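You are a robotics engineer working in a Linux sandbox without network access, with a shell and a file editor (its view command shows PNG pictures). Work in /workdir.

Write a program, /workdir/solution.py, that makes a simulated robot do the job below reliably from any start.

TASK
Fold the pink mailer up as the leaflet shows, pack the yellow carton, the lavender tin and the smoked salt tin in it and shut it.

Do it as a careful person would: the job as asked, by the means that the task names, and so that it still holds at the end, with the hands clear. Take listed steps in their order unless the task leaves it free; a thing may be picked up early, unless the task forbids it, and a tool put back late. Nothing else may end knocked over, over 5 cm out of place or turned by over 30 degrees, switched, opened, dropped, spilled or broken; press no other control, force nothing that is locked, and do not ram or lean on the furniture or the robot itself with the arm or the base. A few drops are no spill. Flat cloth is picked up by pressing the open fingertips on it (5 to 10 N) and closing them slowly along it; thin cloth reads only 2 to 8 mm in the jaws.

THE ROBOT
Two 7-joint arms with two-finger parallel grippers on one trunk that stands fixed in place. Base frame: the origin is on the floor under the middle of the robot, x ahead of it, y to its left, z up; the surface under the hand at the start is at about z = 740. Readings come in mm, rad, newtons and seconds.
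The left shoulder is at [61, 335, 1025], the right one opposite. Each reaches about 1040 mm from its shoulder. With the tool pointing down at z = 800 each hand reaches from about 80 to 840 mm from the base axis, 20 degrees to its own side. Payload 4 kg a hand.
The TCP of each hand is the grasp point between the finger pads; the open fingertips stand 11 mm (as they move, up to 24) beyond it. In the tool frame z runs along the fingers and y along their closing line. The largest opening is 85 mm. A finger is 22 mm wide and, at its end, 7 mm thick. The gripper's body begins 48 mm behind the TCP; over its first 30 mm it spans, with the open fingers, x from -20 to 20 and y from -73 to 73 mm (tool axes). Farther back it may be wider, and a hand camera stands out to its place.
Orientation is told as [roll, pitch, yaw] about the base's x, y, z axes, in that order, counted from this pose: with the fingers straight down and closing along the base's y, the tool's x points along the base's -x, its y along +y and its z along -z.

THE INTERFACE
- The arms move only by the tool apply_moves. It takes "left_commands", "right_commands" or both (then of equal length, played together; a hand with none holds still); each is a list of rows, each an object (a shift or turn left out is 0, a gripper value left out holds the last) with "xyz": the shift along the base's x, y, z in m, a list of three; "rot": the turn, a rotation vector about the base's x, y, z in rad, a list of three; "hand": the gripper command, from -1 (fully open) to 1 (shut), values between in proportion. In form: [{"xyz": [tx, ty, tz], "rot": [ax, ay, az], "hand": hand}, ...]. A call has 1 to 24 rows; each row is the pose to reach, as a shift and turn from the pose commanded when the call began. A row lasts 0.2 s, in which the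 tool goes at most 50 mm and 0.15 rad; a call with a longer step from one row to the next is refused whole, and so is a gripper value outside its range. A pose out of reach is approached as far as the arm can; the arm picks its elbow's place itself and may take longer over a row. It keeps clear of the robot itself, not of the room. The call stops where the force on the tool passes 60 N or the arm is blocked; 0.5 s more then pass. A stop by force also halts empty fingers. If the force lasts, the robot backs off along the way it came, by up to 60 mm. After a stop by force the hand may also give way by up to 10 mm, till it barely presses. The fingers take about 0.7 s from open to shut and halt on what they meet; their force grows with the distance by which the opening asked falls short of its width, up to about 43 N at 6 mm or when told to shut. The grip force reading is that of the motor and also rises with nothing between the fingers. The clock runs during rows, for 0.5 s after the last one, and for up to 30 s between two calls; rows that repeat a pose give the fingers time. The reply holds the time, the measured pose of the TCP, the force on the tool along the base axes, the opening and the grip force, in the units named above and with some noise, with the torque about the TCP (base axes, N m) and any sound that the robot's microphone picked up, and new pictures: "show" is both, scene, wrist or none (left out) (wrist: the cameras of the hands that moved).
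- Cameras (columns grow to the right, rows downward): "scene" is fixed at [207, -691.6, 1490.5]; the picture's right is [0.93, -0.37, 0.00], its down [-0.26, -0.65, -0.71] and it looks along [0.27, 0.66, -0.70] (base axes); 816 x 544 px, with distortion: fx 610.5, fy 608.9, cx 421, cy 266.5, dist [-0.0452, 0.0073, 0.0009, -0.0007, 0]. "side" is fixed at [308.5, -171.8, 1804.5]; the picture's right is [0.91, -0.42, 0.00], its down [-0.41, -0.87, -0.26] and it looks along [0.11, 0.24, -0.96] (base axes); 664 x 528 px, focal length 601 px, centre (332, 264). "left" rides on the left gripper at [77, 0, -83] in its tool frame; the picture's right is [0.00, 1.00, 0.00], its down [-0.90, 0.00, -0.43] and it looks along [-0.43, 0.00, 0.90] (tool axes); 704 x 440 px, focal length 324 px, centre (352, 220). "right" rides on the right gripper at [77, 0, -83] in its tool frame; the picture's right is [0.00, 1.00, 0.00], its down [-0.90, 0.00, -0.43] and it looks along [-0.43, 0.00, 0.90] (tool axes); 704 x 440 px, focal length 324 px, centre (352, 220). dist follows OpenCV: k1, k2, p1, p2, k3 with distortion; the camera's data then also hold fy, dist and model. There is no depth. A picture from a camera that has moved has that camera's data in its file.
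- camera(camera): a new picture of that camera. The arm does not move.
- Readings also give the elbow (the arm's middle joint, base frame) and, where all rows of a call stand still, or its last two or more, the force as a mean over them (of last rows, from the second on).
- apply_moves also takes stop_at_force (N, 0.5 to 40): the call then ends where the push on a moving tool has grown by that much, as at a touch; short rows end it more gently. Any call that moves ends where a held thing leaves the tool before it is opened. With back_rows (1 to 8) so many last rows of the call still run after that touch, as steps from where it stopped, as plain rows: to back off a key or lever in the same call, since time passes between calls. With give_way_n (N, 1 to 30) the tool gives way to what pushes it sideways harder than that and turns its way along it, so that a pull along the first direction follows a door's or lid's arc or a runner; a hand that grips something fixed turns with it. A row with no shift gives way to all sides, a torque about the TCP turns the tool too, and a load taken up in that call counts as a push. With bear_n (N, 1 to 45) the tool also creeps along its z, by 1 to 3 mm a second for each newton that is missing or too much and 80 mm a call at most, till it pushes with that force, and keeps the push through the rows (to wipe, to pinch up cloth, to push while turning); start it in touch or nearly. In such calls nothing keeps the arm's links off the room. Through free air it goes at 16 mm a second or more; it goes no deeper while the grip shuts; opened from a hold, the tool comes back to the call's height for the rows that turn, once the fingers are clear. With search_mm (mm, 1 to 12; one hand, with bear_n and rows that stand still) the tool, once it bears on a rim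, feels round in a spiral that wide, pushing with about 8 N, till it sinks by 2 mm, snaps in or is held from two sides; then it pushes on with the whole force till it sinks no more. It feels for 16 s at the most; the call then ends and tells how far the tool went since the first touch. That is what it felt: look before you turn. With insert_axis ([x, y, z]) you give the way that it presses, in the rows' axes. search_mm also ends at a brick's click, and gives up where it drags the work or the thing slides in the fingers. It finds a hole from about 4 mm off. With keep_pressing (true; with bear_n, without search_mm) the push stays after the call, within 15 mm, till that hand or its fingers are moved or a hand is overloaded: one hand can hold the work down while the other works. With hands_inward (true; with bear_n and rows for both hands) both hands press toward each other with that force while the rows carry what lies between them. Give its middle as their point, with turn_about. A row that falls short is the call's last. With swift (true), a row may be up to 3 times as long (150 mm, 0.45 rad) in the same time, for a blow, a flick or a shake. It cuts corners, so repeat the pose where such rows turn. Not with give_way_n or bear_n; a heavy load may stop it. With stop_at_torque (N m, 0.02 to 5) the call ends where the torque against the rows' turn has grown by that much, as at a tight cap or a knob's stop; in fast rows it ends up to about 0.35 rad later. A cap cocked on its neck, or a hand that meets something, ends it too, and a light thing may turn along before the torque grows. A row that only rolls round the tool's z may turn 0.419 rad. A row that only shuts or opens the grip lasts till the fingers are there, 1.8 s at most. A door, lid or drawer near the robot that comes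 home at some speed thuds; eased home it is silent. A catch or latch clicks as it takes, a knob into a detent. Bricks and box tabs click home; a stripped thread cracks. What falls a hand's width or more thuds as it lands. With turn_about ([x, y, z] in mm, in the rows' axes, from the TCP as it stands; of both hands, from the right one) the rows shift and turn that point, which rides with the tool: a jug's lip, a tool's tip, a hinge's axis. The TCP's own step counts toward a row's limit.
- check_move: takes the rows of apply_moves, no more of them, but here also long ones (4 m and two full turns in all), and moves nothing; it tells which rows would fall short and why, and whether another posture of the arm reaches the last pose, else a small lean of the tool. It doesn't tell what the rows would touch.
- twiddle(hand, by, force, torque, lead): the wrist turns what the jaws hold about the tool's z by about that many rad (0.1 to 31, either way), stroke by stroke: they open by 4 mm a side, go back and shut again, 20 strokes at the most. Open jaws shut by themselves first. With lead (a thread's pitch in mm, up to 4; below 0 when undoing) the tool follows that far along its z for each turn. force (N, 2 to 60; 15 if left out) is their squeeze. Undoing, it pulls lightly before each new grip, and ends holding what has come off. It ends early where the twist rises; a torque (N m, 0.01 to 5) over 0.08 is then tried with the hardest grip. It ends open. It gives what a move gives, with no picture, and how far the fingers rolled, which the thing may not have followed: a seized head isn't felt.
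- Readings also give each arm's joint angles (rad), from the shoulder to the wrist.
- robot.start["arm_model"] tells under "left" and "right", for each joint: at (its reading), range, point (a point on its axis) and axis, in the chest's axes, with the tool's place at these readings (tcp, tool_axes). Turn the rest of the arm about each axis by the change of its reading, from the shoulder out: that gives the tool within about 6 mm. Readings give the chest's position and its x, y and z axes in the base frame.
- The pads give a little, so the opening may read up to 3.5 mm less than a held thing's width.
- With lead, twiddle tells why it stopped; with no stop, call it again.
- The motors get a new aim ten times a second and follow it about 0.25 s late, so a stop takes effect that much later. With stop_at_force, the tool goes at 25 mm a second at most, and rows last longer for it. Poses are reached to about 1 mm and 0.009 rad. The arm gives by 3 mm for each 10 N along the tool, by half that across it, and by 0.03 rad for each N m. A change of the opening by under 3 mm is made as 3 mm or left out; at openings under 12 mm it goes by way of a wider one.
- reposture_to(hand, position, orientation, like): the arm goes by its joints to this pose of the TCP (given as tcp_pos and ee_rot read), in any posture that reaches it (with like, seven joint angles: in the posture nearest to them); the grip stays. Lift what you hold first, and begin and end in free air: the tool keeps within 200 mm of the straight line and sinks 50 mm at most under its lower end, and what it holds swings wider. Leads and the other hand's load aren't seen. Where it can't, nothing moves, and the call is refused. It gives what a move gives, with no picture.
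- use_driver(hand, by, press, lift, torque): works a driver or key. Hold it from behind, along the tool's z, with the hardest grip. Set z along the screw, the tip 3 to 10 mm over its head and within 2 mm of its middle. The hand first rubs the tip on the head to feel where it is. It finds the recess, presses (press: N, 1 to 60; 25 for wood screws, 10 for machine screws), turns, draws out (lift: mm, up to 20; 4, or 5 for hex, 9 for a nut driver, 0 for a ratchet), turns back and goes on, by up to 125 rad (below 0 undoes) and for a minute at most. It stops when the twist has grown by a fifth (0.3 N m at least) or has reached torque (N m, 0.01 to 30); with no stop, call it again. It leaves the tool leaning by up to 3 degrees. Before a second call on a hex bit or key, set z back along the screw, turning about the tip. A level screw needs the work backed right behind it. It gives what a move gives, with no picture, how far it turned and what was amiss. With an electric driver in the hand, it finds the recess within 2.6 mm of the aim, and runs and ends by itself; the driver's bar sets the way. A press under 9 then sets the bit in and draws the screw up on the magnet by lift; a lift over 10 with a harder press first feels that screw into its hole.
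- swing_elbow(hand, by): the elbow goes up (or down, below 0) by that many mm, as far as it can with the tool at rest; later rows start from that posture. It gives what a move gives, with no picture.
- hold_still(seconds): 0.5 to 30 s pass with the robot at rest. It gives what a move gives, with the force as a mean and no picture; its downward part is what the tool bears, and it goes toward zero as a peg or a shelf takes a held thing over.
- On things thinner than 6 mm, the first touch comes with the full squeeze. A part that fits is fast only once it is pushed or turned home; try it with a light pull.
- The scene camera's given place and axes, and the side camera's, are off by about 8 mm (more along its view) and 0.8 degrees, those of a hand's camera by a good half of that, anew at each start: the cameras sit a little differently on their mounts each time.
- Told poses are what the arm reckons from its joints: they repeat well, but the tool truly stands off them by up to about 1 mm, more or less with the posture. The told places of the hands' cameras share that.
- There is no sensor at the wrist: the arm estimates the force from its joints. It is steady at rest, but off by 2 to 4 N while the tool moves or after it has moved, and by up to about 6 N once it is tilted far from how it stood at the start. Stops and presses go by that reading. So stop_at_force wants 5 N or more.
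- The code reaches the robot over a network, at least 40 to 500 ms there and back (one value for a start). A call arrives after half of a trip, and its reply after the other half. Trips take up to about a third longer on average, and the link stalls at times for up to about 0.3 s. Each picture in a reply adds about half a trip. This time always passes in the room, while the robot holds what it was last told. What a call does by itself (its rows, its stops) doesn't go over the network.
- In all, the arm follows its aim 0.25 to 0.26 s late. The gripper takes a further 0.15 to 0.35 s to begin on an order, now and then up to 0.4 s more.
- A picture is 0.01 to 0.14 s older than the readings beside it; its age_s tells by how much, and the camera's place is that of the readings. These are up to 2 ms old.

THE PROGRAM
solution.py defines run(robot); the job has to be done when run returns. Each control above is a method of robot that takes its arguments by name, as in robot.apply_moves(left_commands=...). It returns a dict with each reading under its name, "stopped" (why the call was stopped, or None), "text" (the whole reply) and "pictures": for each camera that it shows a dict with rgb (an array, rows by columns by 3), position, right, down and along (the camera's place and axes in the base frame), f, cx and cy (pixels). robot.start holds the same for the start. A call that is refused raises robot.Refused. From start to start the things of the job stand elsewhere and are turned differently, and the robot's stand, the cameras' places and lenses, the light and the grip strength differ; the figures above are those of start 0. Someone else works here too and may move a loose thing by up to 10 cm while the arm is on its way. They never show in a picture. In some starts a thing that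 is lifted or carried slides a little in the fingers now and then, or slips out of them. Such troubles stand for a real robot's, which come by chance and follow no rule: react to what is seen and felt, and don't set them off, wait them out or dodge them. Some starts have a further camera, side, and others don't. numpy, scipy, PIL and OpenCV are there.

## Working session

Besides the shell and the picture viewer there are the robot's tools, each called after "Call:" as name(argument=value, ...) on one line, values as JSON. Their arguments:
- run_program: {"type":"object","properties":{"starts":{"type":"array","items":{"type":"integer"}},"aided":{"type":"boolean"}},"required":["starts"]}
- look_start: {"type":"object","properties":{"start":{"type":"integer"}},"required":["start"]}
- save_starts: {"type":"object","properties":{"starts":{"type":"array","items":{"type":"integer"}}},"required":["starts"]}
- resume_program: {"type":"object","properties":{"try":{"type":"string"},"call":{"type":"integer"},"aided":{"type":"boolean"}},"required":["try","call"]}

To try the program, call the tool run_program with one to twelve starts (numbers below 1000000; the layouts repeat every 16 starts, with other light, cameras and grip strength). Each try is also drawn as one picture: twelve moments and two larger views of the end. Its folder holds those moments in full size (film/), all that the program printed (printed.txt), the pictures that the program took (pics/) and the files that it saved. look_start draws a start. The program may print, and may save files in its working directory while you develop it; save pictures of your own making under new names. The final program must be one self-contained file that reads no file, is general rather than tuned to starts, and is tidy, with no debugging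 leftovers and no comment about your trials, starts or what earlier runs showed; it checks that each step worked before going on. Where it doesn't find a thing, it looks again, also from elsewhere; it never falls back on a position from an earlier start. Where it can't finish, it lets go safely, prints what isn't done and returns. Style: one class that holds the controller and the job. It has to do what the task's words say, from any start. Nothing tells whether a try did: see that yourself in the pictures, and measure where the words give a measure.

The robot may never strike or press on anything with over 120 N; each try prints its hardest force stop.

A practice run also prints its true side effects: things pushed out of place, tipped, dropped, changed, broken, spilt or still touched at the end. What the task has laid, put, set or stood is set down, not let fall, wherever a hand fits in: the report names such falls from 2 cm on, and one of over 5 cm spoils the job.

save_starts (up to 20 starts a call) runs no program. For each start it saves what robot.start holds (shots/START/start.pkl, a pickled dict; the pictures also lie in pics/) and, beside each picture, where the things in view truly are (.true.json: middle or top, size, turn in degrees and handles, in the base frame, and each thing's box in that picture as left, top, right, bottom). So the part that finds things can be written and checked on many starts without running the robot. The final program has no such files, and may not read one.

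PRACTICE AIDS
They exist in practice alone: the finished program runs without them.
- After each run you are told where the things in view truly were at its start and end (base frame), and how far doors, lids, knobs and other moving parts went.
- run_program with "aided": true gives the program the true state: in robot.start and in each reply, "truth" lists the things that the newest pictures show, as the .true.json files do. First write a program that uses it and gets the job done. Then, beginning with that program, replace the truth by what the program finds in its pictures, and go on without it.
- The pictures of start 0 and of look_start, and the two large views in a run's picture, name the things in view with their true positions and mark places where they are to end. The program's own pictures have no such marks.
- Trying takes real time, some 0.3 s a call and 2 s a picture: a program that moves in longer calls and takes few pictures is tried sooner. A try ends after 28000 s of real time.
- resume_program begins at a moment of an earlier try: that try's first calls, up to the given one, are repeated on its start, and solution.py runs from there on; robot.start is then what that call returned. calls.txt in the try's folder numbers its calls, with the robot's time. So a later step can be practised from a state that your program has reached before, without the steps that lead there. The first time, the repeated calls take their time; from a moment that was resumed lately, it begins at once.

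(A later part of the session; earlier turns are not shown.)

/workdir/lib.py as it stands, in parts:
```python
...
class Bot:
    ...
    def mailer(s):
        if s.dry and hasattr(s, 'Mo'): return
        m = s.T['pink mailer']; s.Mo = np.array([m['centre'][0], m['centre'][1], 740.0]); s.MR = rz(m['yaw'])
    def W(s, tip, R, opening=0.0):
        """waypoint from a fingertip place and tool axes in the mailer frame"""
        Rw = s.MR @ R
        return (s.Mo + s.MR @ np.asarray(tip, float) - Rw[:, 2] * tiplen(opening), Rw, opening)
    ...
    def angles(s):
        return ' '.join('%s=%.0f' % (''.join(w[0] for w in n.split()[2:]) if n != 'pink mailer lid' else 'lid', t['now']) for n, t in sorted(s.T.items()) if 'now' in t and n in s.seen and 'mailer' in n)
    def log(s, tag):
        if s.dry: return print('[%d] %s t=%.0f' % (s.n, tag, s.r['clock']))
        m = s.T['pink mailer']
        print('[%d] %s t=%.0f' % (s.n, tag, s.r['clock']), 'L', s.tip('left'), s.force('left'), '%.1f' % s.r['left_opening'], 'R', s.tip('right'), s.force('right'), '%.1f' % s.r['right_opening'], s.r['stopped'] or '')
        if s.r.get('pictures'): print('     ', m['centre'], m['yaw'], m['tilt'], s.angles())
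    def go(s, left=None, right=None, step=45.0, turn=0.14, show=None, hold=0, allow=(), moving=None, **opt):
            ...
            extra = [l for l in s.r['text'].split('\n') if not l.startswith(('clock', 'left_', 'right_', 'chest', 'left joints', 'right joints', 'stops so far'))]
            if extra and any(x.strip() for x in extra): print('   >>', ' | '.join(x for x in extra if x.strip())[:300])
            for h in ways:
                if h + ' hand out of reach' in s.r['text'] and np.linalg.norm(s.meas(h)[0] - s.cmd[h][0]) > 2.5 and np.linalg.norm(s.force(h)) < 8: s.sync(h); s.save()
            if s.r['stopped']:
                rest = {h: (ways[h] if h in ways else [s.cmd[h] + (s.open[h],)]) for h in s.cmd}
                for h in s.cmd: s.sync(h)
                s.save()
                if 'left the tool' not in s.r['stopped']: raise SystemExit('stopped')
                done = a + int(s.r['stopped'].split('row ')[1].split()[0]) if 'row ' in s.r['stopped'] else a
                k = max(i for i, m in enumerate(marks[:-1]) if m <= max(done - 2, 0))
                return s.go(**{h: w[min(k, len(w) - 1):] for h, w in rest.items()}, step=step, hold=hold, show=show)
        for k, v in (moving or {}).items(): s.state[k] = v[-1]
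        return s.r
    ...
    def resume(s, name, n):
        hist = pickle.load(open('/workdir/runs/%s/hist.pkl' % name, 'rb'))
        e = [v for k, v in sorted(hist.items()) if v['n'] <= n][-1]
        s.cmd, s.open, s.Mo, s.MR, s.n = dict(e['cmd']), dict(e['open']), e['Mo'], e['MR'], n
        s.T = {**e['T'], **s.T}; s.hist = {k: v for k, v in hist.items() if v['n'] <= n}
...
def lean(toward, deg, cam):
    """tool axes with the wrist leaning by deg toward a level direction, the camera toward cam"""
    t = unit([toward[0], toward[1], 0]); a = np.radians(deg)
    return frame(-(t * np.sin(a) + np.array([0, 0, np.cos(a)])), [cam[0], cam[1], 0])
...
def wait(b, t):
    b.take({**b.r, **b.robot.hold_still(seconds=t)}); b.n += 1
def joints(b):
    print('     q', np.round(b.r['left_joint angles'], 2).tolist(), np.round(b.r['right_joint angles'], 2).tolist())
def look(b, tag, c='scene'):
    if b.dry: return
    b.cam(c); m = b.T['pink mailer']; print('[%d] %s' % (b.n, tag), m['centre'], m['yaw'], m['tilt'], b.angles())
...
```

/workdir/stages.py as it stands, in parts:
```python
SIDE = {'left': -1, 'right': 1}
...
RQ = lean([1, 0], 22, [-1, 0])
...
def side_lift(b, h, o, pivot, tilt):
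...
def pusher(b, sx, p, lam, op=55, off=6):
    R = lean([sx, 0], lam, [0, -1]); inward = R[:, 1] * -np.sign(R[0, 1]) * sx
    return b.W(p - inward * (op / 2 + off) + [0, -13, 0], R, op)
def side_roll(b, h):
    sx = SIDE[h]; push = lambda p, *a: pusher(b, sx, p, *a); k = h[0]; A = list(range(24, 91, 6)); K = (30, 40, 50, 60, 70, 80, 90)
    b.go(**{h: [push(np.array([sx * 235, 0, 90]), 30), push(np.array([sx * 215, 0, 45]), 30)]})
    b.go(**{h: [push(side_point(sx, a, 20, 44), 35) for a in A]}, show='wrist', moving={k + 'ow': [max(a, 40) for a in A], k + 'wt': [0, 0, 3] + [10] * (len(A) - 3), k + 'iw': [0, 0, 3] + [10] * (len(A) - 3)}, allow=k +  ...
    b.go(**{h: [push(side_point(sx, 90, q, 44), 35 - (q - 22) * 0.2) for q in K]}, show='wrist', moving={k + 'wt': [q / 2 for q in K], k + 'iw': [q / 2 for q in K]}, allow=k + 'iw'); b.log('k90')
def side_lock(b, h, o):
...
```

Call:
resume_program(try="027_start15", call=73, aided=true)

```text
start 15: the program ran to its end; ended at 213 s after 11 calls; force stops 0; side effects: gift box front is still touched; picture: runs/031_start15/film.png
truly, at the start (base frame, mm): pink mailer middle [440.0, 183.0, 741.0], turned -78.0 degrees; yellow carton middle [488.0, -304.0, 755.0], turned 7.0 degrees; pink mailer inside top [444.0, 184.0, 743.0], turned -78.0 degrees; lavender tin middle [468.0, -146.0, 756.0], turned 7.0 degrees; smoked salt tin middle [478.0, -225.0, 756.0], turned 7.0 degrees; pink mailer right back ear middle [544.0, 94.0, 741.0], turned to 0.0 degrees (shut 90.0, open 0.0); pink mailer back wall middle [523.0, 201.0, 741.0], turned to -0.0 degrees (shut 90.0, open 0.0); pink mailer right outer wall middle [465.0, 67.0, 741.0], turned to -0.0 degrees (shut 90.0, open 0.0); pink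 mailer right lid wing middle [625.0, 121.0, 741.0], turned to 0.0 degrees (shut 90.0, open 0.0); orange prep tray middle [478.0, -227.0, 745.0], turned 7.0 degrees; pink mailer lid middle [604.0, 218.0, 741.0], turned to -0.0 degrees (shut 90.0, open 0.0); pink mailer right wall top middle [472.0, 34.0, 741.0], turned to 0.0 degrees (shut 90.0, open 0.0); pink mailer right inner wall middle [479.0, 1.0, 741.0], turned to 0.0 degrees (shut 90.0, open 0.0); pink mailer right front ear middle [381.0, 60.0, 741.0], turned to -0.0 degrees (shut 90.0, open 0.0); pink mailer left back ear middle [499.0, 307.0, 741.0], turned to 0.0 degrees (shut 90.0, open 0.0); pink mailer front wall middle [358.0, 166.0, 741.0], turned to 0.0 degrees (shut 90.0, open 0.0)
truly, at the end (base frame, mm): pink mailer middle [512.0, 226.0, 742.0], turned -90.0 degrees; yellow carton middle [488.0, -304.0, 755.0], turned 7.0 degrees; pink mailer inside top [516.0, 226.0, 743.0], turned -90.0 degrees; lavender tin middle [468.0, -146.0, 756.0], turned 7.0 degrees; smoked salt tin middle [478.0, -225.0, 756.0], turned 7.0 degrees; pink mailer left wall top middle [512.0, 311.0, 803.0], turned to 74.8 degrees (shut 90.0, open 0.0); pink mailer left inner wall middle [512.0, 307.0, 774.0], turned to 104.3 degrees (shut 90.0, open 0.0); pink mailer left outer wall middle [512.0, 314.0, 772.0], turned to 89.7 degrees (shut 90.0, open 0.0); pink mailer left back ear middle [547.0, 311.0, 773.0], turned to 89.5 degrees (shut 90.0, open 0.0); pink mailer front wall middle [458.0, 226.0, 772.0], turned to 89.8 degrees (shut 90.0, open 0.0); pink mailer left front ear middle [482.0, 311.0, 771.0], turned to 89.5 degrees (shut 90.0, open 0.0); pink mailer right front ear middle [481.0, 138.0, 771.0], turned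 to 82.1 degrees (shut 90.0, open 0.0); pink mailer left lid wing middle [580.0, 325.0, 854.0], turned to 0.7 degrees (shut 90.0, open 0.0); pink mailer back wall middle [570.0, 226.0, 772.0], turned to 82.7 degrees (shut 90.0, open 0.0); pink mailer right back ear middle [546.0, 139.0, 774.0], turned to 84.2 degrees (shut 90.0, open 0.0); pink mailer right outer wall middle [511.0, 107.0, 742.0], turned to 0.3 degrees (shut 90.0, open 0.0)
truly, parts that move: pink mailer right back ear turns from 90 (shut) to 0 (open) degrees: 0 at the start, 0 to 84.2 on the way, 84.2 at the end; pink mailer back wall turns from 90 (shut) to 0 (open) degrees: -0 at the start, -0 to 82.7 on the way, 82.7 at the end; pink mailer right outer wall turns from 90 (shut) to 0 (open) degrees: -0 at the start, -0 to 0.4 on the way, 0.3 at the end; pink mailer right lid wing turns from 90 (shut) to 0 (open) degrees: 0 at the start, 0 to 0 on the way, 0 at the end; pink mailer lid turns from 90 (shut) to 0 (open) degrees: -0 at the start, -0 to -0 on the way, -0 at the end; pink mailer right wall top turns from 90 (shut) to 0 (open) degrees: 0 at the start, 0 to 0 on the way, 0 at the end; pink mailer right inner wall turns from 90 (shut) to 0 (open) degrees: 0 at the start, 0 to 0 on the way, 0 at the end; pink mailer right front ear turns from 90 (shut) to 0 (open) degrees: -0 at the start, -0 to 82.1 on the way, 82.1 at the end
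[76] tilted t=198 L [-84.1  25.   29.7] [0.8 0.9 1.8] 16.0 R [ 32.2 -54.3  28.1] [-0.2  0.5 -2.3] 2.9 
      [512.0, 226.0, 742.0] -90.0 0 bw=81 fw=90 lbe=90 lfe=90 liw=116 llw=1 low=90 lwt=61 rbe=84 rfe=82 row=0
[77] down 15 t=200 L [-83.8  24.8  22.2] [0.3 1.  1. ] 16.0 R [ 32.3 -54.2  28.4] [-0.6 -1.4 -2.5] 2.9 
      [512.0, 226.0, 742.0] -90.0 0 bw=81 fw=90 lbe=90 lfe=90 liw=115 llw=1 low=90 lwt=62 rbe=84 rfe=82 row=0
grip 0.7
[78] down 12 t=202 L [-83.9  25.7  19.2] [0.4 0.1 0.1] 16.0 R [ 32.1 -54.1  28.2] [-0.9 -0.8 -3. ] 2.9 
      [512.0, 226.0, 742.0] -90.0 0 bw=81 fw=90 lbe=90 lfe=90 liw=116 llw=1 low=90 lwt=62 rbe=84 rfe=82 row=0
grip 0.4
[79] down 9 t=203 L [-84.1  25.6  18.3] [ 1.7 -0.1  6. ] 16.0 R [ 32.2 -54.   28.3] [-1.8 -0.2 -2.4] 2.9 
      [512.0, 226.0, 742.0] -90.0 0 bw=81 fw=90 lbe=90 lfe=90 liw=115 llw=1 low=90 lwt=63 rbe=84 rfe=82 row=0
grip 0.4
[80] down 6 t=205 L [-83.6  25.6  17.6] [ 0.1 -0.9 10.9] 16.0 R [ 32.2 -54.   28.1] [-1.6 -0.1 -2.7] 2.9 
      [512.0, 226.0, 742.0] -90.0 0 bw=81 fw=90 lbe=90 lfe=90 liw=112 llw=1 low=90 lwt=65 rbe=84 rfe=82 row=0
grip 0.4
[81] down 3 t=206 L [-83.5  25.6  17.2] [ 1.  -1.3 15.8] 16.0 R [ 32.2 -54.1  28.3] [-1.9  0.1 -2.8] 2.9 
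      [512.0, 226.0, 742.0] -90.0 0 bw=82 fw=90 lbe=90 lfe=90 liw=109 llw=1 low=90 lwt=68 rbe=84 rfe=82 row=0
grip 0.7
[82] shut t=208 L [-82.3  25.5  16.9] [ 1.7 -1.1 15.7] 9.2 R [ 32.3 -53.8  28.1] [-0.7  1.2 -3.2] 2.9 
      [512.0, 226.0, 742.0] -90.0 0 bw=82 fw=90 lbe=90 lfe=90 liw=108 llw=1 low=90 lwt=72 rbe=84 rfe=82 row=0
grip 4.5
[83] open t=211 L [-82.8  25.2  16.8] [ 1.5 -0.8 14.9] 30.1 R [ 32.4 -54.1  28.4] [-0.5 -0.1 -3.2] 2.9 
      [512.0, 226.0, 742.0] -90.0 0 bw=82 fw=90 lbe=90 lfe=90 liw=102 llw=1 low=90 lwt=78 rbe=84 rfe=82 row=0
[84] up t=213 L [-84.3  25.7  32. ] [-0.5  1.3 -0.3] 30.1 R [ 32.6 -54.1  28.5] [ 0.2 -0.6 -2.9] 2.9 
      [512.0, 226.0, 742.0] -90.0 0 bw=83 fw=90 lbe=90 lfe=90 liw=104 llw=1 low=90 lwt=75 rbe=84 rfe=82 row=0
```

```bash
cd /workdir; ls runs/031_start15/pics | tail -12; cat runs/031_start15/printed.txt | head -5; python3 -c "
import cv2,numpy as np,glob
fs=sorted(glob.glob('runs/031_start15/pics/*_left.png'))[-4:]
ims=[cv2.imread(f) for f in fs]
cv2.imwrite('v/a.png',np.vstack([np.hstack(ims[:2]),np.hstack(ims[2:])]))
"; tail -12 runs/031_start15/calls.txt
```

```text
112_left.json
112_left.png
113_left.json
113_left.png
114_left.json
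114_left.png
115_left.json
115_left.png
117_left.json
117_left.png
117_scene.json
117_scene.png
[76] tilted t=198 L [-84.1  25.   29.7] [0.8 0.9 1.8] 16.0 R [ 32.2 -54.3  28.1] [-0.2  0.5 -2.3] 2.9 
      [512.0, 226.0, 742.0] -90.0 0 bw=81 fw=90 lbe=90 lfe=90 liw=116 llw=1 low=90 lwt=61 rbe=84 rfe=82 row=0
[77] down 15 t=200 L [-83.8  24.8  22.2] [0.3 1.  1. ] 16.0 R [ 32.3 -54.2  28.4] [-0.6 -1.4 -2.5] 2.9 
      [512.0, 226.0, 742.0] -90.0 0 bw=81 fw=90 lbe=90 lfe=90 liw=115 llw=1 low=90 lwt=62 rbe=84 rfe=82 row=0
grip 0.7
73 192.0 s apply_moves
74 193.9 s apply_moves
75 196.3 s apply_moves
76 198.5 s apply_moves
77 200.2 s apply_moves
78 201.7 s apply_moves
79 203.1 s apply_moves
80 204.6 s apply_moves
81 206.1 s apply_moves
82 208.3 s apply_moves
83 210.9 s apply_moves
84 212.6 s apply_moves
```

View /workdir/v/a.png

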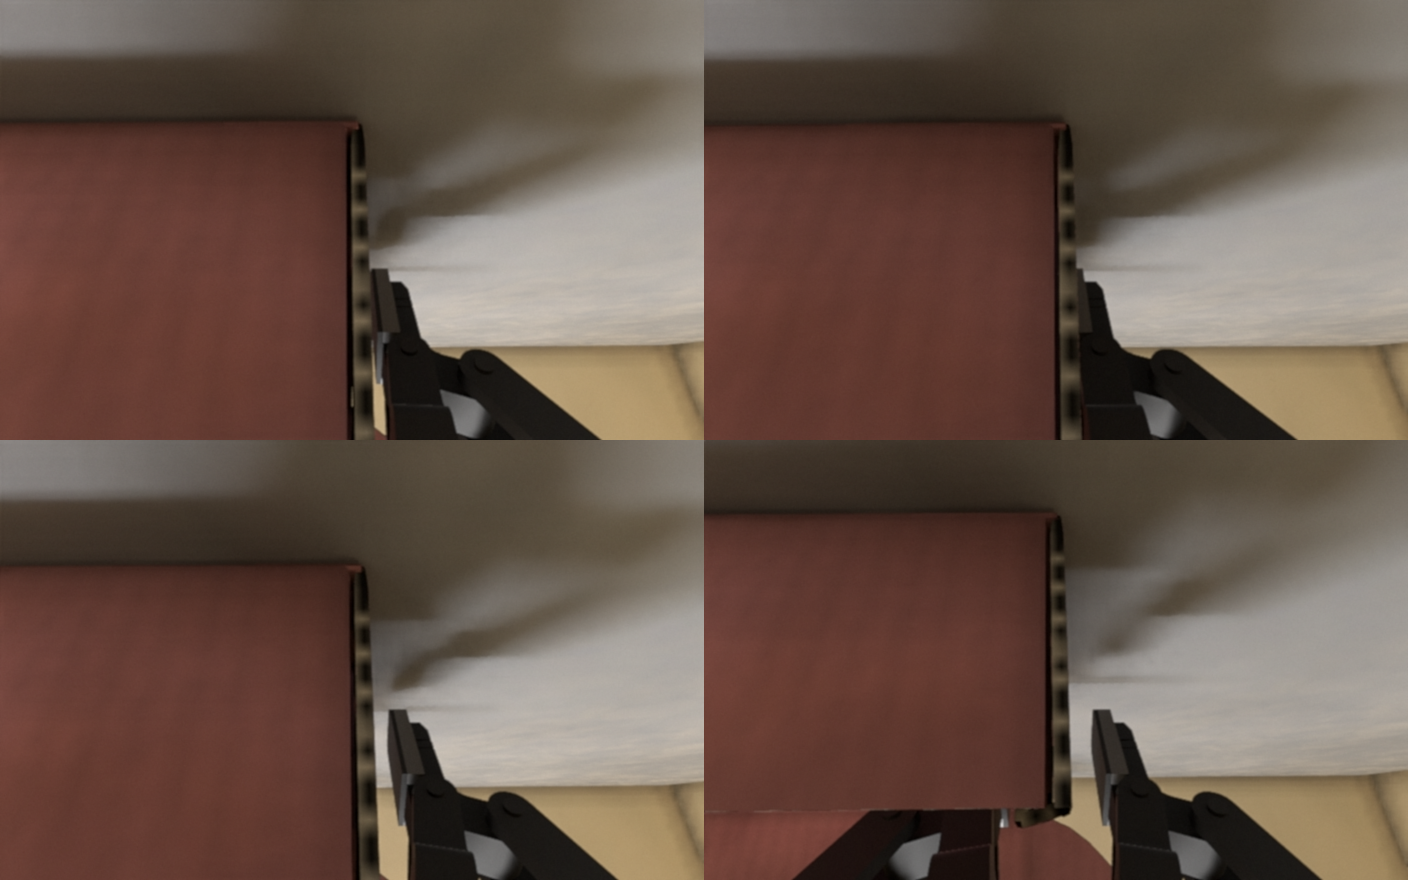

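```bash
cd /workdir; cat > e.py <<'E'
def run(robot):
    b = Bot(robot); b.resume('027_start15', 73)
    try:
        RV = lean([1, 0], 0, [0, -1])
        b.Mo = b.Mo + [85, 0, 0]
        b.go(left=b.W([-84.5, -13, 23], RV, 0), right=b.W([32, -54, 29], RQ, 0), step=20)
        b.go(left=[b.W([-84.5, -13, 23], RV, 16)], right=b.W([32, -54, 28], RQ, 0), hold=1)
        RT = lean([0, -1], 40, [0, -1])
        P = lambda z, op: b.W(np.array([-84.5, 25, z + 7]), RT, op)
        b.go(left=[b.W([-84.5, 10, 30], lean([0, -1], 20, [0, -1]), 16), P(22, 13)], hold=1); b.log('tilted')
        for z in (3, -2, -7):
            b.go(left=P(z, 13), step=4, hold=2, show='wrist'); b.log('down %d' % z); print('grip', b.r['left_grip_force'])
        b.go(left=P(-7, 9), hold=4, show='wrist'); b.log('shut'); print(b.r['text']); print(b.r.keys())
        b.go(left=P(-7, 30), hold=3, show='wrist'); b.log('open')
        b.go(left=P(25, 30), hold=3, show='both'); b.log('up')
        b.go(left=[b.W([-84.5, 10, 80], lean([0, -1], 20, [0, -1]), 30), b.W([-30, 0, 100], lean([1, 0], 0, [1, -1]), 30)], right=[b.W([32, -54, 28], RQ, 30), b.W([60, -60, 120], RQ, 30)], hold=3, show='both'); b.log('clear')
        wait(b, 10); look(b, 'later', 'left')
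    except SystemExit as e: print(e)
E
cat lib.py stages.py e.py > solution.py
```

```text
(no output)
```

Call:
resume_program(try="027_start15", call=73, aided=true)

```text
start 15: the program ran to its end; ended at 226 s after 12 calls; force stops 0; side effects: none; picture: runs/032_start15/film.png
truly, at the start (base frame, mm): pink mailer middle [440.0, 183.0, 741.0], turned -78.0 degrees; yellow carton middle [488.0, -304.0, 755.0], turned 7.0 degrees; pink mailer inside top [444.0, 184.0, 743.0], turned -78.0 degrees; lavender tin middle [468.0, -146.0, 756.0], turned 7.0 degrees; smoked salt tin middle [478.0, -225.0, 756.0], turned 7.0 degrees; pink mailer right back ear middle [544.0, 94.0, 741.0], turned to 0.0 degrees (shut 90.0, open 0.0); pink mailer back wall middle [523.0, 201.0, 741.0], turned to -0.0 degrees (shut 90.0, open 0.0); pink mailer right outer wall middle [465.0, 67.0, 741.0], turned to -0.0 degrees (shut 90.0, open 0.0); pink mailer right lid wing middle [625.0, 121.0, 741.0], turned to 0.0 degrees (shut 90.0, open 0.0); orange prep tray middle [478.0, -227.0, 745.0], turned 7.0 degrees; pink mailer lid middle [604.0, 218.0, 741.0], turned to -0.0 degrees (shut 90.0, open 0.0); pink mailer right wall top middle [472.0, 34.0, 741.0], turned to 0.0 degrees (shut 90.0, open 0.0); pink mailer right inner wall middle [479.0, 1.0, 741.0], turned to 0.0 degrees (shut 90.0, open 0.0); pink mailer right front ear middle [381.0, 60.0, 741.0], turned to -0.0 degrees (shut 90.0, open 0.0); pink mailer left back ear middle [499.0, 307.0, 741.0], turned to 0.0 degrees (shut 90.0, open 0.0); pink mailer front wall middle [358.0, 166.0, 741.0], turned to 0.0 degrees (shut 90.0, open 0.0)
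truly, at the end (base frame, mm): pink mailer middle [512.0, 226.0, 741.0], turned -90.0 degrees; yellow carton middle [488.0, -304.0, 755.0], turned 7.0 degrees; pink mailer inside top [516.0, 226.0, 743.0], turned -90.0 degrees; lavender tin middle [468.0, -146.0, 756.0], turned 7.0 degrees; smoked salt tin middle [478.0, -225.0, 756.0], turned 7.0 degrees; pink mailer lid middle [569.0, 226.0, 855.0], turned to 0.4 degrees (shut 90.0, open 0.0); pink mailer left wall top middle [512.0, 311.0, 802.0], turned to 91.4 degrees (shut 90.0, open 0.0); pink mailer left lid wing middle [569.0, 325.0, 855.0], turned to 0.7 degrees (shut 90.0, open 0.0); pink mailer tuck flap middle [571.0, 226.0, 934.0], turned to 1.0 degrees (shut 90.0, open 0.0); pink mailer left inner wall middle [512.0, 307.0, 772.0], turned to 88.0 degrees (shut 90.0, open 0.0); pink mailer right front ear middle [481.0, 138.0, 771.0], turned to 82.1 degrees (shut 90.0, open 0.0); pink mailer left outer wall middle [512.0, 314.0, 772.0], turned to 89.5 degrees (shut 90.0, open 0.0); pink mailer front wall middle [457.0, 226.0, 772.0], turned to 89.8 degrees (shut 90.0, open 0.0); pink mailer left front ear middle [482.0, 311.0, 771.0], turned to 89.5 degrees (shut 90.0, open 0.0); pink mailer back wall middle [567.0, 226.0, 772.0], turned to 88.0 degrees (shut 90.0, open 0.0); pink mailer right lid wing middle [569.0, 126.0, 855.0], turned to 0.2 degrees (shut 90.0, open 0.0)
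truly, parts that move: pink mailer right back ear turns from 90 (shut) to 0 (open) degrees: 0 at the start, 0 to 84.2 on the way, 84.2 at the end; pink mailer back wall turns from 90 (shut) to 0 (open) degrees: -0 at the start, -0 to 88 on the way, 88 at the end; pink mailer right outer wall turns from 90 (shut) to 0 (open) degrees: -0 at the start, -0 to 0.4 on the way, 0.3 at the end; pink mailer right lid wing turns from 90 (shut) to 0 (open) degrees: 0 at the start, 0 to 0.2 on the way, 0.2 at the end; pink mailer lid turns from 90 (shut) to 0 (open) degrees: -0 at the start, -0 to 0.4 on the way, 0.4 at the end; pink mailer right wall top turns from 90 (shut) to 0 (open) degrees: 0 at the start, 0 to 0 on the way, 0 at the end; pink mailer right inner wall turns from 90 (shut) to 0 (open) degrees: 0 at the start, 0 to 0 on the way, 0 at the end; pink mailer right front ear turns from 90 (shut) to 0 (open) degrees: -0 at the start, -0 to 82.1 on the way, 82.1 at the end
 -7 t=204 L [-82.6  24.8  14.8] [-0.7 -4.4 33.8] 13.1 R [ 32.4 -54.7  28.1] [-1.  -0.2 -3.8] 2.9 
      [511.0, 226.0, 742.0] -90.0 0 bw=83 fw=90 lbe=90 lfe=90 liw=98 llw=1 low=90 lwt=82 rbe=84 rfe=82 row=0
grip 0.0
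[80] shut t=206 L [-82.1  25.   14.4] [-1.  -3.6 34.6] 9.5 R [ 32.4 -54.7  28.1] [-0.6 -0.4 -2.8] 2.9 
      [511.0, 226.0, 742.0] -90.0 0 bw=84 fw=90 lbe=90 lfe=90 liw=93 llw=1 low=90 lwt=88 rbe=84 rfe=82 row=0
clock: 206.1
left_tcp_pos: [520.8, 311.3, 773.1]
left_ee_rot: [-0.005, -0.684, -0.006]
left_contact_force: [-3.6, 1.0, 34.6]
left_mean force: [-3.89, 0.94, 34.89]
left_torque: [-0.36, 1.28, -0.22]
left_opening: 9.5
left_grip_force: 4.2
left_joint angles: [-0.691, 1.272, -1.168, 2.431, 2.391, 1.271, 1.159]
left_elbow: [363.0, 591.8, 1153.9]
right_tcp_pos: [456.2, 187.6, 790.3]
right_ee_rot: [0.004, 0.384, -1.571]
right_contact_force: [-0.4, 0.6, -2.8]
right_mean force: [-0.42, 0.72, -3.2]
right_torque: [0.25, -0.38, 0.05]
right_opening: 2.9
right_grip_force: 38.4
right_joint angles: [0.468, 1.005, -0.628, 1.384, 0.445, 0.606, 0.468]
right_elbow: [378.1, -177.0, 1254.1]
left joints allow a turn about the tool's z of: [2.967, -4.887]
chest position: [-0.7, -0.3, 1024.9]
chest axes: [[1.0, 0.0, 0.0006], [0.0, 1.0, 0.0003], [-0.0006, -0.0003, 1.0]]
dict_keys(['stopped', 'text', 'clock', 'left_tcp_pos', 'left_ee_rot', 'left_contact_force', 'left_mean force', 'left_torque', 'left_opening', 'left_grip_force', 'left_joint angles', 'left_elbow', 'right_tcp_pos', 'right_ee_rot', 'right_contact_force', 'right_mean force', 'right_torque', 'right_opening', 'right_grip_force', 'right_joint angles', 'right_elbow', "left joints allow a turn about the tool's z of", 'chest position', 'chest axes', 'truth', 'pictures'])
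[81] open t=209 L [-81.7  24.8  14.6] [ 1.2 -3.5 34.5] 30.1 R [ 32.6 -54.7  28.3] [-0.3 -1.8 -2.4] 2.9 
      [511.0, 226.0, 742.0] -90.0 0 bw=88 fw=90 lbe=90 lfe=90 liw=88 llw=1 low=90 lwt=93 rbe=84 rfe=82 row=0
[82] up t=211 L [-84.1  24.8  31.4] [-0.9  1.8  0.2] 30.1 R [ 33.  -54.7  28.3] [ 1.1 -2.1 -1.6] 2.9 
      [511.0, 226.0, 742.0] -90.0 0 bw=88 fw=90 lbe=90 lfe=90 liw=88 llw=1 low=90 lwt=91 rbe=84 rfe=82 row=0
[83] clear t=215 L [-28.2  -0.6 104. ] [-1.6 -4.6  7.8] 30.1 R [ 64.8 -59.1 114.3] [  1.7   3.2 -11.4] 30.4 
      [512.0, 226.0, 741.0] -90.0 0 bw=88 fw=90 lfe=90 liw=88 llw=1 low=90 lwt=91 lid=0 rfe=82 rlw=0 tf=1
[85] later [512.0, 226.0, 741.0] -90.0 0 bw=88 fw=90 lfe=90 liw=88 llw=1 low=90 lwt=91 lid=0 rfe=82 rlw=0 tf=1
```

```bash
cd /workdir; head -12 runs/032_start15/printed.txt; ls runs/032_start15/pics | tail -8
python3 -c "
import cv2,numpy as np,glob
fs=sorted(glob.glob('runs/032_start15/pics/*.png'))[-4:]
print(fs)
ims=[cv2.resize(cv2.imread(f),(704,440)) for f in fs]
cv2.imwrite('v/a.png',np.vstack([np.hstack(ims[:2]),np.hstack(ims[2:])]))
"
```

```text
[76] tilted t=199 L [-83.6  25.7  29.5] [0.6 1.3 1.3] 13.1 R [ 32.6 -54.7  28.3] [-1.1 -0.1 -2.1] 2.9 
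[77] down 3 t=201 L [-83.5  25.3  17.3] [-0.9 -1.6 17.1] 13.1 R [ 32.4 -54.8  28. ] [-0.8 -1.2 -3.3] 2.9 
      [511.0, 226.0, 742.0] -90.0 0 bw=82 fw=90 lbe=90 lfe=90 liw=112 llw=1 low=90 lwt=67 rbe=84 rfe=82 row=0
grip 0.6
[78] down -2 t=202 L [-83.   24.8  16.1] [-1.3 -1.4 24.1] 13.1 R [ 32.4 -54.7  28. ] [-0.6 -0.9 -3.2] 2.9 
      [511.0, 226.0, 742.0] -90.0 0 bw=82 fw=90 lbe=90 lfe=90 liw=105 llw=1 low=90 lwt=74 rbe=84 rfe=82 row=0
grip 0.0
   >> heard: click, click
[79] down -7 t=204 L [-82.6  24.8  14.8] [-0.7 -4.4 33.8] 13.1 R [ 32.4 -54.7  28.1] [-1.  -0.2 -3.8] 2.9 
      [511.0, 226.0, 742.0] -90.0 0 bw=83 fw=90 lbe=90 lfe=90 liw=98 llw=1 low=90 lwt=82 rbe=84 rfe=82 row=0
grip 0.0
[80] shut t=206 L [-82.1  25.   14.4] [-1.  -3.6 34.6] 9.5 R [ 32.4 -54.7  28.1] [-0.6 -0.4 -2.8] 2.9 
115_left.json
115_left.png
115_right.json
115_right.png
115_scene.json
115_scene.png
117_left.json
117_left.png
['runs/032_start15/pics/115_left.png', 'runs/032_start15/pics/115_right.png', 'runs/032_start15/pics/115_scene.png', 'runs/032_start15/pics/117_left.png']
```

View /workdir/v/a.png

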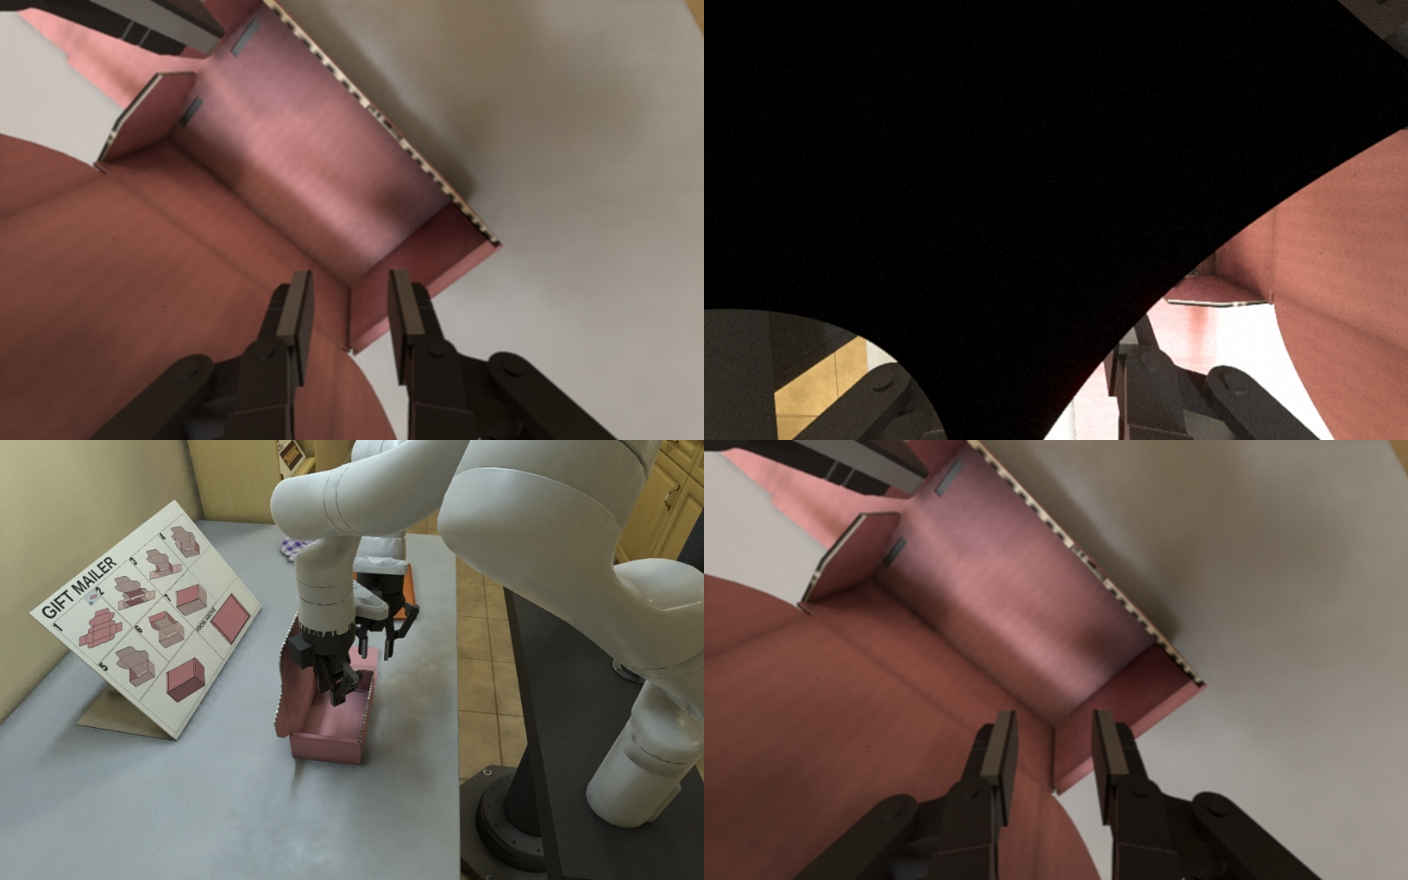

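```bash
cd /workdir
cat >> stages.py <<'E'
RV = lean([1, 0], 0, [0, -1])
def palm(b, h):
    sx = SIDE[h]; RT = lean([0, -1], 40, [0, -1]); P = lambda z, op: b.W([sx * 84.5, 25, z], RT, op)
    b.go(**{h: [b.W([sx * 84.5, -13, 23], RV, 16), b.W([sx * 84.5, 10, 30], lean([0, -1], 20, [0, -1]), 16), P(29, 13), P(20, 13)]}, allow='liw riw low row lwt rwt lfe lbe rfe rbe')
    b.go(**{h: P(0, 13)}, step=5, hold=2, show='wrist', allow='liw riw low row lwt rwt lfe lbe rfe rbe'); b.log('palm')
    b.go(**{h: [P(0, 9)] * 3 + [P(0, 22)] * 3 + [P(28, 22)]}, show='wrist', allow='liw riw low row lwt rwt lfe lbe rfe rbe'); b.log('palm off')
def wall_grip(b, h):
    sx = SIDE[h]; RG = lean([0, -1], 5, [0, -1])
    b.go(**{h: [b.W([sx * 84.5, 0, 32], lean([0, -1], 20, [0, -1]), 22), b.W([sx * 84.5, -15, 30], RG, 22), b.W([sx * 84.5, -15, 30], RG, 0)]}, hold=3, allow='liw riw low row lwt rwt lfe lbe rfe rbe'); b.log('wall grip')
E
cat > e.py <<'E'
def run(robot):
    b = Bot(robot); b.resume('027_start15', 73)
    try:
        b.Mo = b.Mo + [85, 0, 0]
        b.go(left=b.W([-84.5, -13, 23], RV, 0), right=b.W([32, -54, 29], RQ, 0), step=20)
        b.go(right=b.W([32, -54, 28], RQ, 0))
        palm(b, 'left'); wall_grip(b, 'left'); b.mailer()
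        b.go(right=[b.W([32, -54, 28], RQ, 30), b.W([60, -58, 100], RQ, 30), b.W([130, -58, 110], RQ, 0), b.W([240, -20, 90], lean([1, 0], 50, [-1, 0]))], show='scene'); b.log('right away')
        side_lift(b, 'right', 'left', 89.5, 7); side_roll(b, 'right'); side_lock(b, 'right', 'left')
        b.go(right=[b.W([84.5, -13, 90], RV, 30)], show='both'); b.log('up')
    except SystemExit as e: print(e)
E
cat lib.py stages.py e.py > solution.py
```

```text
(no output)
```

Call:
resume_program(try="027_start15", call=73, aided=true)

```text
start 15: the program ran to its end; ended at 217 s after 11 calls; force stops 1, the hardest at 60 N; side effects: gift box right side is still touched; gift box left side is still touched; gift box left inner is still touched; picture: runs/033_start15/film.png
truly, at the start (base frame, mm): pink mailer middle [440.0, 183.0, 741.0], turned -78.0 degrees; yellow carton middle [488.0, -304.0, 755.0], turned 7.0 degrees; pink mailer inside top [444.0, 184.0, 743.0], turned -78.0 degrees; lavender tin middle [468.0, -146.0, 756.0], turned 7.0 degrees; smoked salt tin middle [478.0, -225.0, 756.0], turned 7.0 degrees; pink mailer right back ear middle [544.0, 94.0, 741.0], turned to 0.0 degrees (shut 90.0, open 0.0); pink mailer back wall middle [523.0, 201.0, 741.0], turned to -0.0 degrees (shut 90.0, open 0.0); pink mailer right outer wall middle [465.0, 67.0, 741.0], turned to -0.0 degrees (shut 90.0, open 0.0); pink mailer right lid wing middle [625.0, 121.0, 741.0], turned to 0.0 degrees (shut 90.0, open 0.0); orange prep tray middle [478.0, -227.0, 745.0], turned 7.0 degrees; pink mailer lid middle [604.0, 218.0, 741.0], turned to -0.0 degrees (shut 90.0, open 0.0); pink mailer right wall top middle [472.0, 34.0, 741.0],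 turned to 0.0 degrees (shut 90.0, open 0.0); pink mailer right inner wall middle [479.0, 1.0, 741.0], turned to 0.0 degrees (shut 90.0, open 0.0); pink mailer right front ear middle [381.0, 60.0, 741.0], turned to -0.0 degrees (shut 90.0, open 0.0); pink mailer left back ear middle [499.0, 307.0, 741.0], turned to 0.0 degrees (shut 90.0, open 0.0); pink mailer front wall middle [358.0, 166.0, 741.0], turned to 0.0 degrees (shut 90.0, open 0.0)
truly, at the end (base frame, mm): pink mailer middle [513.0, 231.0, 743.0], turned -89.0 degrees; yellow carton middle [488.0, -304.0, 755.0], turned 7.0 degrees; pink mailer inside top [517.0, 231.0, 744.0], turned -89.0 degrees; lavender tin middle [468.0, -146.0, 756.0], turned 7.0 degrees; smoked salt tin middle [478.0, -225.0, 756.0], turned 7.0 degrees; pink mailer left wall top middle [512.0, 317.0, 805.0], turned to 59.6 degrees (shut 90.0, open 0.0); pink mailer left inner wall middle [512.0, 314.0, 776.0], turned to 119.9 degrees (shut 90.0, open 0.0); pink mailer left front ear middle [482.0, 316.0, 771.0], turned to 89.9 degrees (shut 90.0, open 0.0); pink mailer right wall top middle [515.0, 116.0, 802.0], turned to -0.2 degrees (shut 90.0, open 0.0); pink mailer left outer wall middle [512.0, 320.0, 773.0], turned to 90.4 degrees (shut 90.0, open 0.0); pink mailer right inner wall middle [515.0, 102.0, 832.0], turned to 0.7 degrees (shut 90.0, open 0.0); pink mailer right outer wall middle [514.0, 130.0, 771.0], turned to 64.5 degrees (shut 90.0, open 0.0); pink mailer left back ear middle [547.0, 317.0, 774.0], turned to 89.9 degrees (shut 90.0, open 0.0); pink mailer right front ear middle [484.0, 145.0, 772.0], turned to 87.5 degrees (shut 90.0, open 0.0); pink mailer right back ear middle [549.0, 145.0, 775.0],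 turned to 84.5 degrees (shut 90.0, open 0.0); pink mailer front wall middle [459.0, 231.0, 773.0], turned to 89.8 degrees (shut 90.0, open 0.0)
truly, parts that move: pink mailer right back ear turns from 90 (shut) to 0 (open) degrees: 0 at the start, 0 to 84.5 on the way, 84.5 at the end; pink mailer back wall turns from 90 (shut) to 0 (open) degrees: -0 at the start, -0 to 82 on the way, 82 at the end; pink mailer right outer wall turns from 90 (shut) to 0 (open) degrees: -0 at the start, -0 to 64.5 on the way, 64.5 at the end; pink mailer right lid wing turns from 90 (shut) to 0 (open) degrees: 0 at the start, 0 to 0 on the way, 0 at the end; pink mailer lid turns from 90 (shut) to 0 (open) degrees: -0 at the start, -0 to 0.4 on the way, 0.4 at the end; pink mailer right wall top turns from 90 (shut) to 0 (open) degrees: 0 at the start, -0.2 to 5.5 on the way, -0.2 at the end; pink mailer right inner wall turns from 90 (shut) to 0 (open) degrees: 0 at the start, 0 to 4.8 on the way, 0.7 at the end; pink mailer right front ear turns from 90 (shut) to 0 (open) degrees: -0 at the start, -0 to 87.5 on the way, 87.5 at the end
[77] palm t=200 L [-82.4  24.6  16.1] [-3.4 -4.7 36.7] 13.1 R [ 32.  -53.6  27.9] [ 0.2  1.  -1.2] 2.9 
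      [513.0, 227.0, 742.0] -90.0 0 bw=82 fw=90 lbe=90 lfe=90 liw=108 llw=1 low=90 lwt=69 rbe=84 rfe=82 row=0
[78] palm off t=203 L [-83.8  24.8  28.3] [1.  1.  0.6] 22.3 R [ 31.2 -54.   28.5] [-0.8 -1.6 -0.7] 2.9 
      [512.0, 228.0, 742.0] -90.0 0 bw=82 fw=90 lbe=89 lfe=90 liw=109 llw=1 low=90 lwt=62 rbe=84 rfe=82 row=0
[79] wall grip t=206 L [-83.3 -14.9  29.7] [ 2.3  0.3 -0.5] 9.2 R [ 31.4 -54.1  28. ] [-2.3 -1.5 -2.2] 3.2 
[80] right away t=210 L [-86.8 -15.3  29.4] [-0.7 -0.9 -0.7] 9.2 R [239.5 -20.2  89.8] [ 0.5 -1.  -1.9] 0.0 
      [513.0, 229.0, 742.0] -90.0 0 bw=82 fw=90 lbe=90 lfe=90 liw=120 llw=1 low=90 lwt=59 lid=0 riw=1 rwt=1
[81] tilted t=212 L [-90.3 -15.5  29.6] [ 0.   0.  -1.9] 9.2 R [240.9 -10.4  14.1] [ 0.7 -1.9 -1.4] 0.0 
      [513.0, 230.0, 752.0] -90.0 7 bw=82 fw=90 lbe=90 lfe=90 liw=120 llw=1 low=90 lwt=59 lid=0 riw=1 rwt=1
[83] lowered t=214 L [-86.4 -15.5  29.9] [-1.4  0.8  0.2] 9.2 R [192.4 -10.6  13.5] [ 1.  -1.4 -2.7] 0.0 
      [513.0, 228.0, 742.0] -90.0 0 bw=82 fw=90 lbe=90 lfe=90 liw=120 llw=1 low=90 lwt=60 riw=5 row=11 rwt=6
   >> stopped in row 9 (right hand): the force on the tool passed its limit at 60 N (the readings are from after the stop); the commanded pose is now the measured one
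stopped
```

View /workdir/runs/033_start15/film.png

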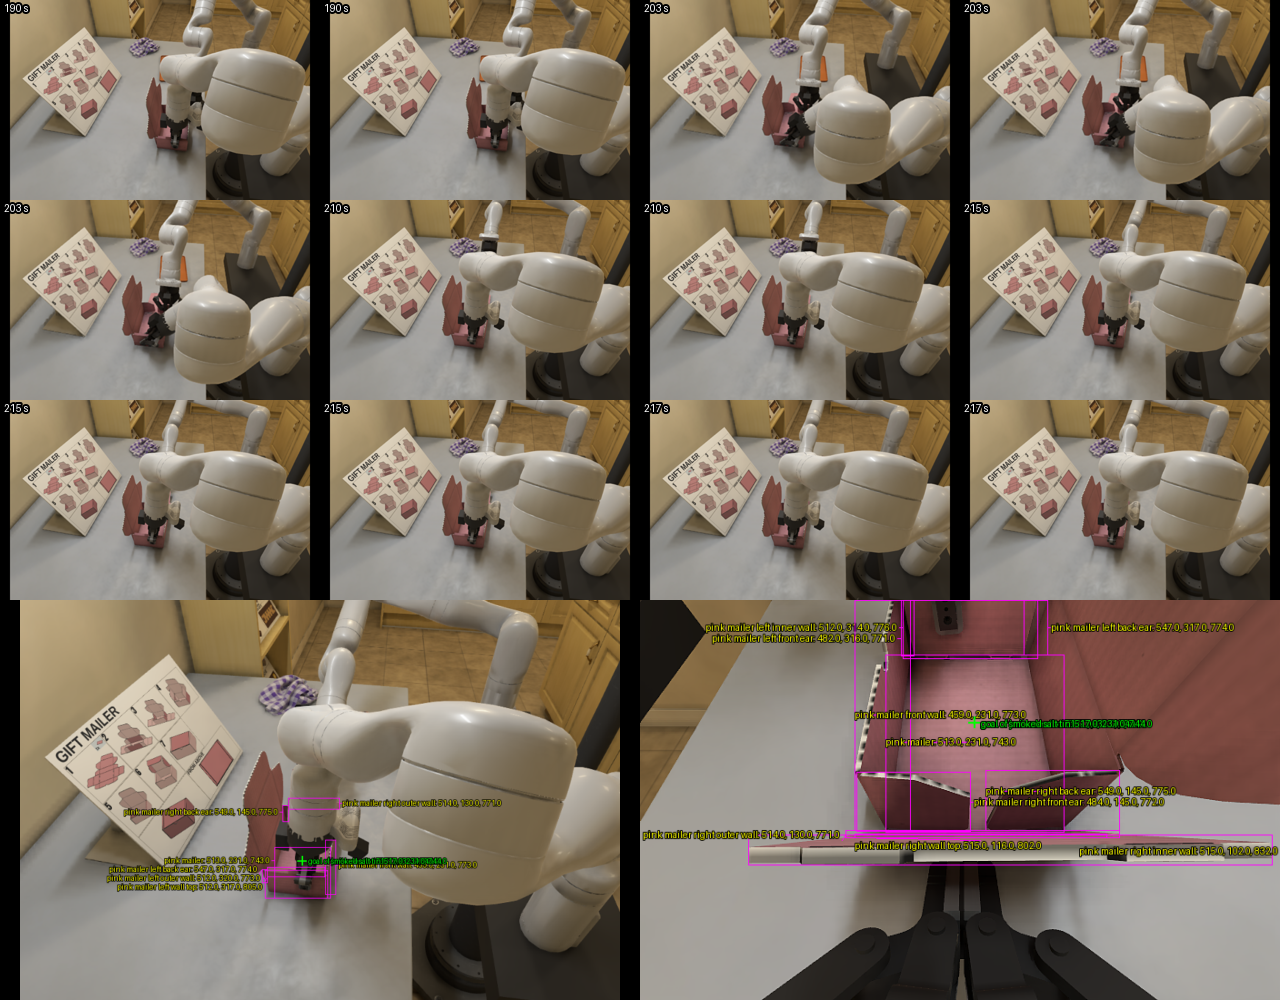

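```bash
cd /workdir
python3 - <<'E'
s=open('lib.py').read()
s=s.replace("""        if s.r.get('pictures'): print('     ', m['centre'], m['yaw'], m['tilt'], s.angles())""","""        if s.r.get('pictures'): print('     ', m['centre'], m['yaw'], m['tilt'], s.angles(), 'q6 %.2f %.2f' % (s.r['left_joint angles'][5], s.r['right_joint angles'][5]))""")
s=s.replace("""if 'left the tool' not in s.r['stopped']: raise SystemExit('stopped')""","""if 'left the tool' not in s.r['stopped']: s.log('STOP'); joints(s); raise SystemExit('stopped')""")
s+='''def flap_point(sx, alpha, wt, iw, a, out=1.5):
    d = lambda deg: np.array([np.cos(np.radians(deg)), np.sin(np.radians(deg))])
    p = np.array([88, 1.5]) + 61 * d(alpha) + 6.5 * d(alpha + wt) + a * d(alpha + wt + iw) + out * d(alpha + wt + iw - 90)
    return np.array([sx * p[0], 0, p[1]])
'''
open('lib.py','w').write(s)
E
cat >> stages.py <<'E'
ALL = 'liw riw low row lwt rwt lfe lbe rfe rbe'
def scoop(b, h, o, pivot, tilt):
    sx = SIDE[h]; R = lean([sx, 0], 55, [-sx, 0]); k = h[0]
    p0, R0_ = b.cmd[o]; Q = Rot.from_rotvec(b.MR[:, 1] * -sx * np.radians(tilt)).as_matrix(); c = b.Mo + b.MR @ [-sx * pivot, 0, 0]
    b.go(**{h: [b.W([sx * 245, -10, 70], R), b.W([sx * 240, -10, 14], R)], o: [(p0, R0_, 0), (c + Q @ (p0 - c), Q @ R0_, 0)]}, allow='fw ' + ALL, hold=1)
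    b.state[k + 'ow'] = 25
    b.go(**{h: b.W([sx * 192, -10, 13], R)}, allow=ALL)
    b.go(**{o: (p0, R0_, 0)}, step=12, show='wrist', allow='fw ' + ALL); b.log('lowered')
def crease(b, h):
    sx = SIDE[h]; R = lean([sx, 0], 55, [-sx, 0]); k = h[0]
    upper = lambda al, wt, iw, push=0: b.W(flap_point(sx, al, wt, iw, 32) + [-sx * push, -15, 0] - R[:, 0] * 11, R)
    lower = lambda wt, iw, push: b.W(flap_point(sx, 90, wt, iw, 10) + [-sx * 4, -15, -push] + R[:, 0] * 11, R)
    A = range(14, 91, 7)
    b.go(**{h: [upper(a, 10, 8, a / 30) for a in A]}, show='wrist', moving={k + 'ow': [max(a, 22) for a in A]}, allow=ALL); b.log('up'); joints(b)
    b.go(**{h: [upper(90, 23, 12, 5), lower(40, 13, 0), lower(55, 14, 1), lower(70, 15, 2)]}, hold=1, show='wrist', allow=ALL); b.log('k85')
    b.go(**{h: [lower(85, 15, 3), lower(100, 15, 4)]}, hold=3, show='wrist', allow=ALL); b.log('k115')
    b.go(**{h: [lower(80, 10, 0), lower(65, 5, -4)] + [b.W(flap_point(sx, a, 55, 5, 10, 4) + [0, -15, 0] + R[:, 0] * 11, R) for a in (80, 70, 60, 50, 40, 30)] + [b.W([sx * 200, -15, 60], R)]}, show='wrist', allow=ALL); b.log('free')
def roll(b, h):
    sx = SIDE[h]; k = h[0]; push = lambda p, *a: pusher(b, sx, p, *a)
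    b.go(**{h: [push(np.array([sx * 190, 0, 100]), 30), push(flap_point(sx, 40, 52, 5, 42, 14), 30)]})
    A = range(44, 91, 6)
    b.go(**{h: [push(flap_point(sx, a, 66, 14, 42), 30 - (a - 44) * 0.17) for a in A]}, show='wrist', hold=1, allow=ALL); b.log('90')
    def at(wt, iw, a, lam):
        p = flap_point(sx, 90, wt, iw, a); op = (91 - sx * p[0]) / np.cos(np.radians(lam))
        return pusher(b, sx, p, lam, op, 0)
    b.go(**{h: [at(74, 26, 42, 17), at(77, 33, 41, 13), at(80, 40, 40, 9)]}, hold=1, show='wrist', allow=ALL); b.log('k120')
    b.go(**{h: [at(85, q - 85, 39, max(0, (140 - q) * .4)) for q in (126, 132, 138, 144, 150)]}, hold=1, show='wrist', allow=ALL); b.log('k150')
    b.go(**{h: [at(85, q - 85, 40, 0) for q in (155, 160, 165, 170)]}, hold=1, show='wrist', allow=ALL); b.log('k170')
    b.go(**{h: [b.W([sx * 85, -13, 22], RV, 9)]}, hold=4, show='wrist', allow=ALL); b.log('shut')
    b.go(**{h: b.W([sx * 85, -13, 22], RV, 30)}, hold=3, show='wrist', allow=ALL); b.log('open')
E
cat > e.py <<'E'
def run(robot):
    b = Bot(robot); b.resume('027_start15', 63)
    try:
        crease(b, 'left'); roll(b, 'left')
    except SystemExit as e: print(e)
E
cat lib.py stages.py e.py > solution.py
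```

```text
(no output)
```

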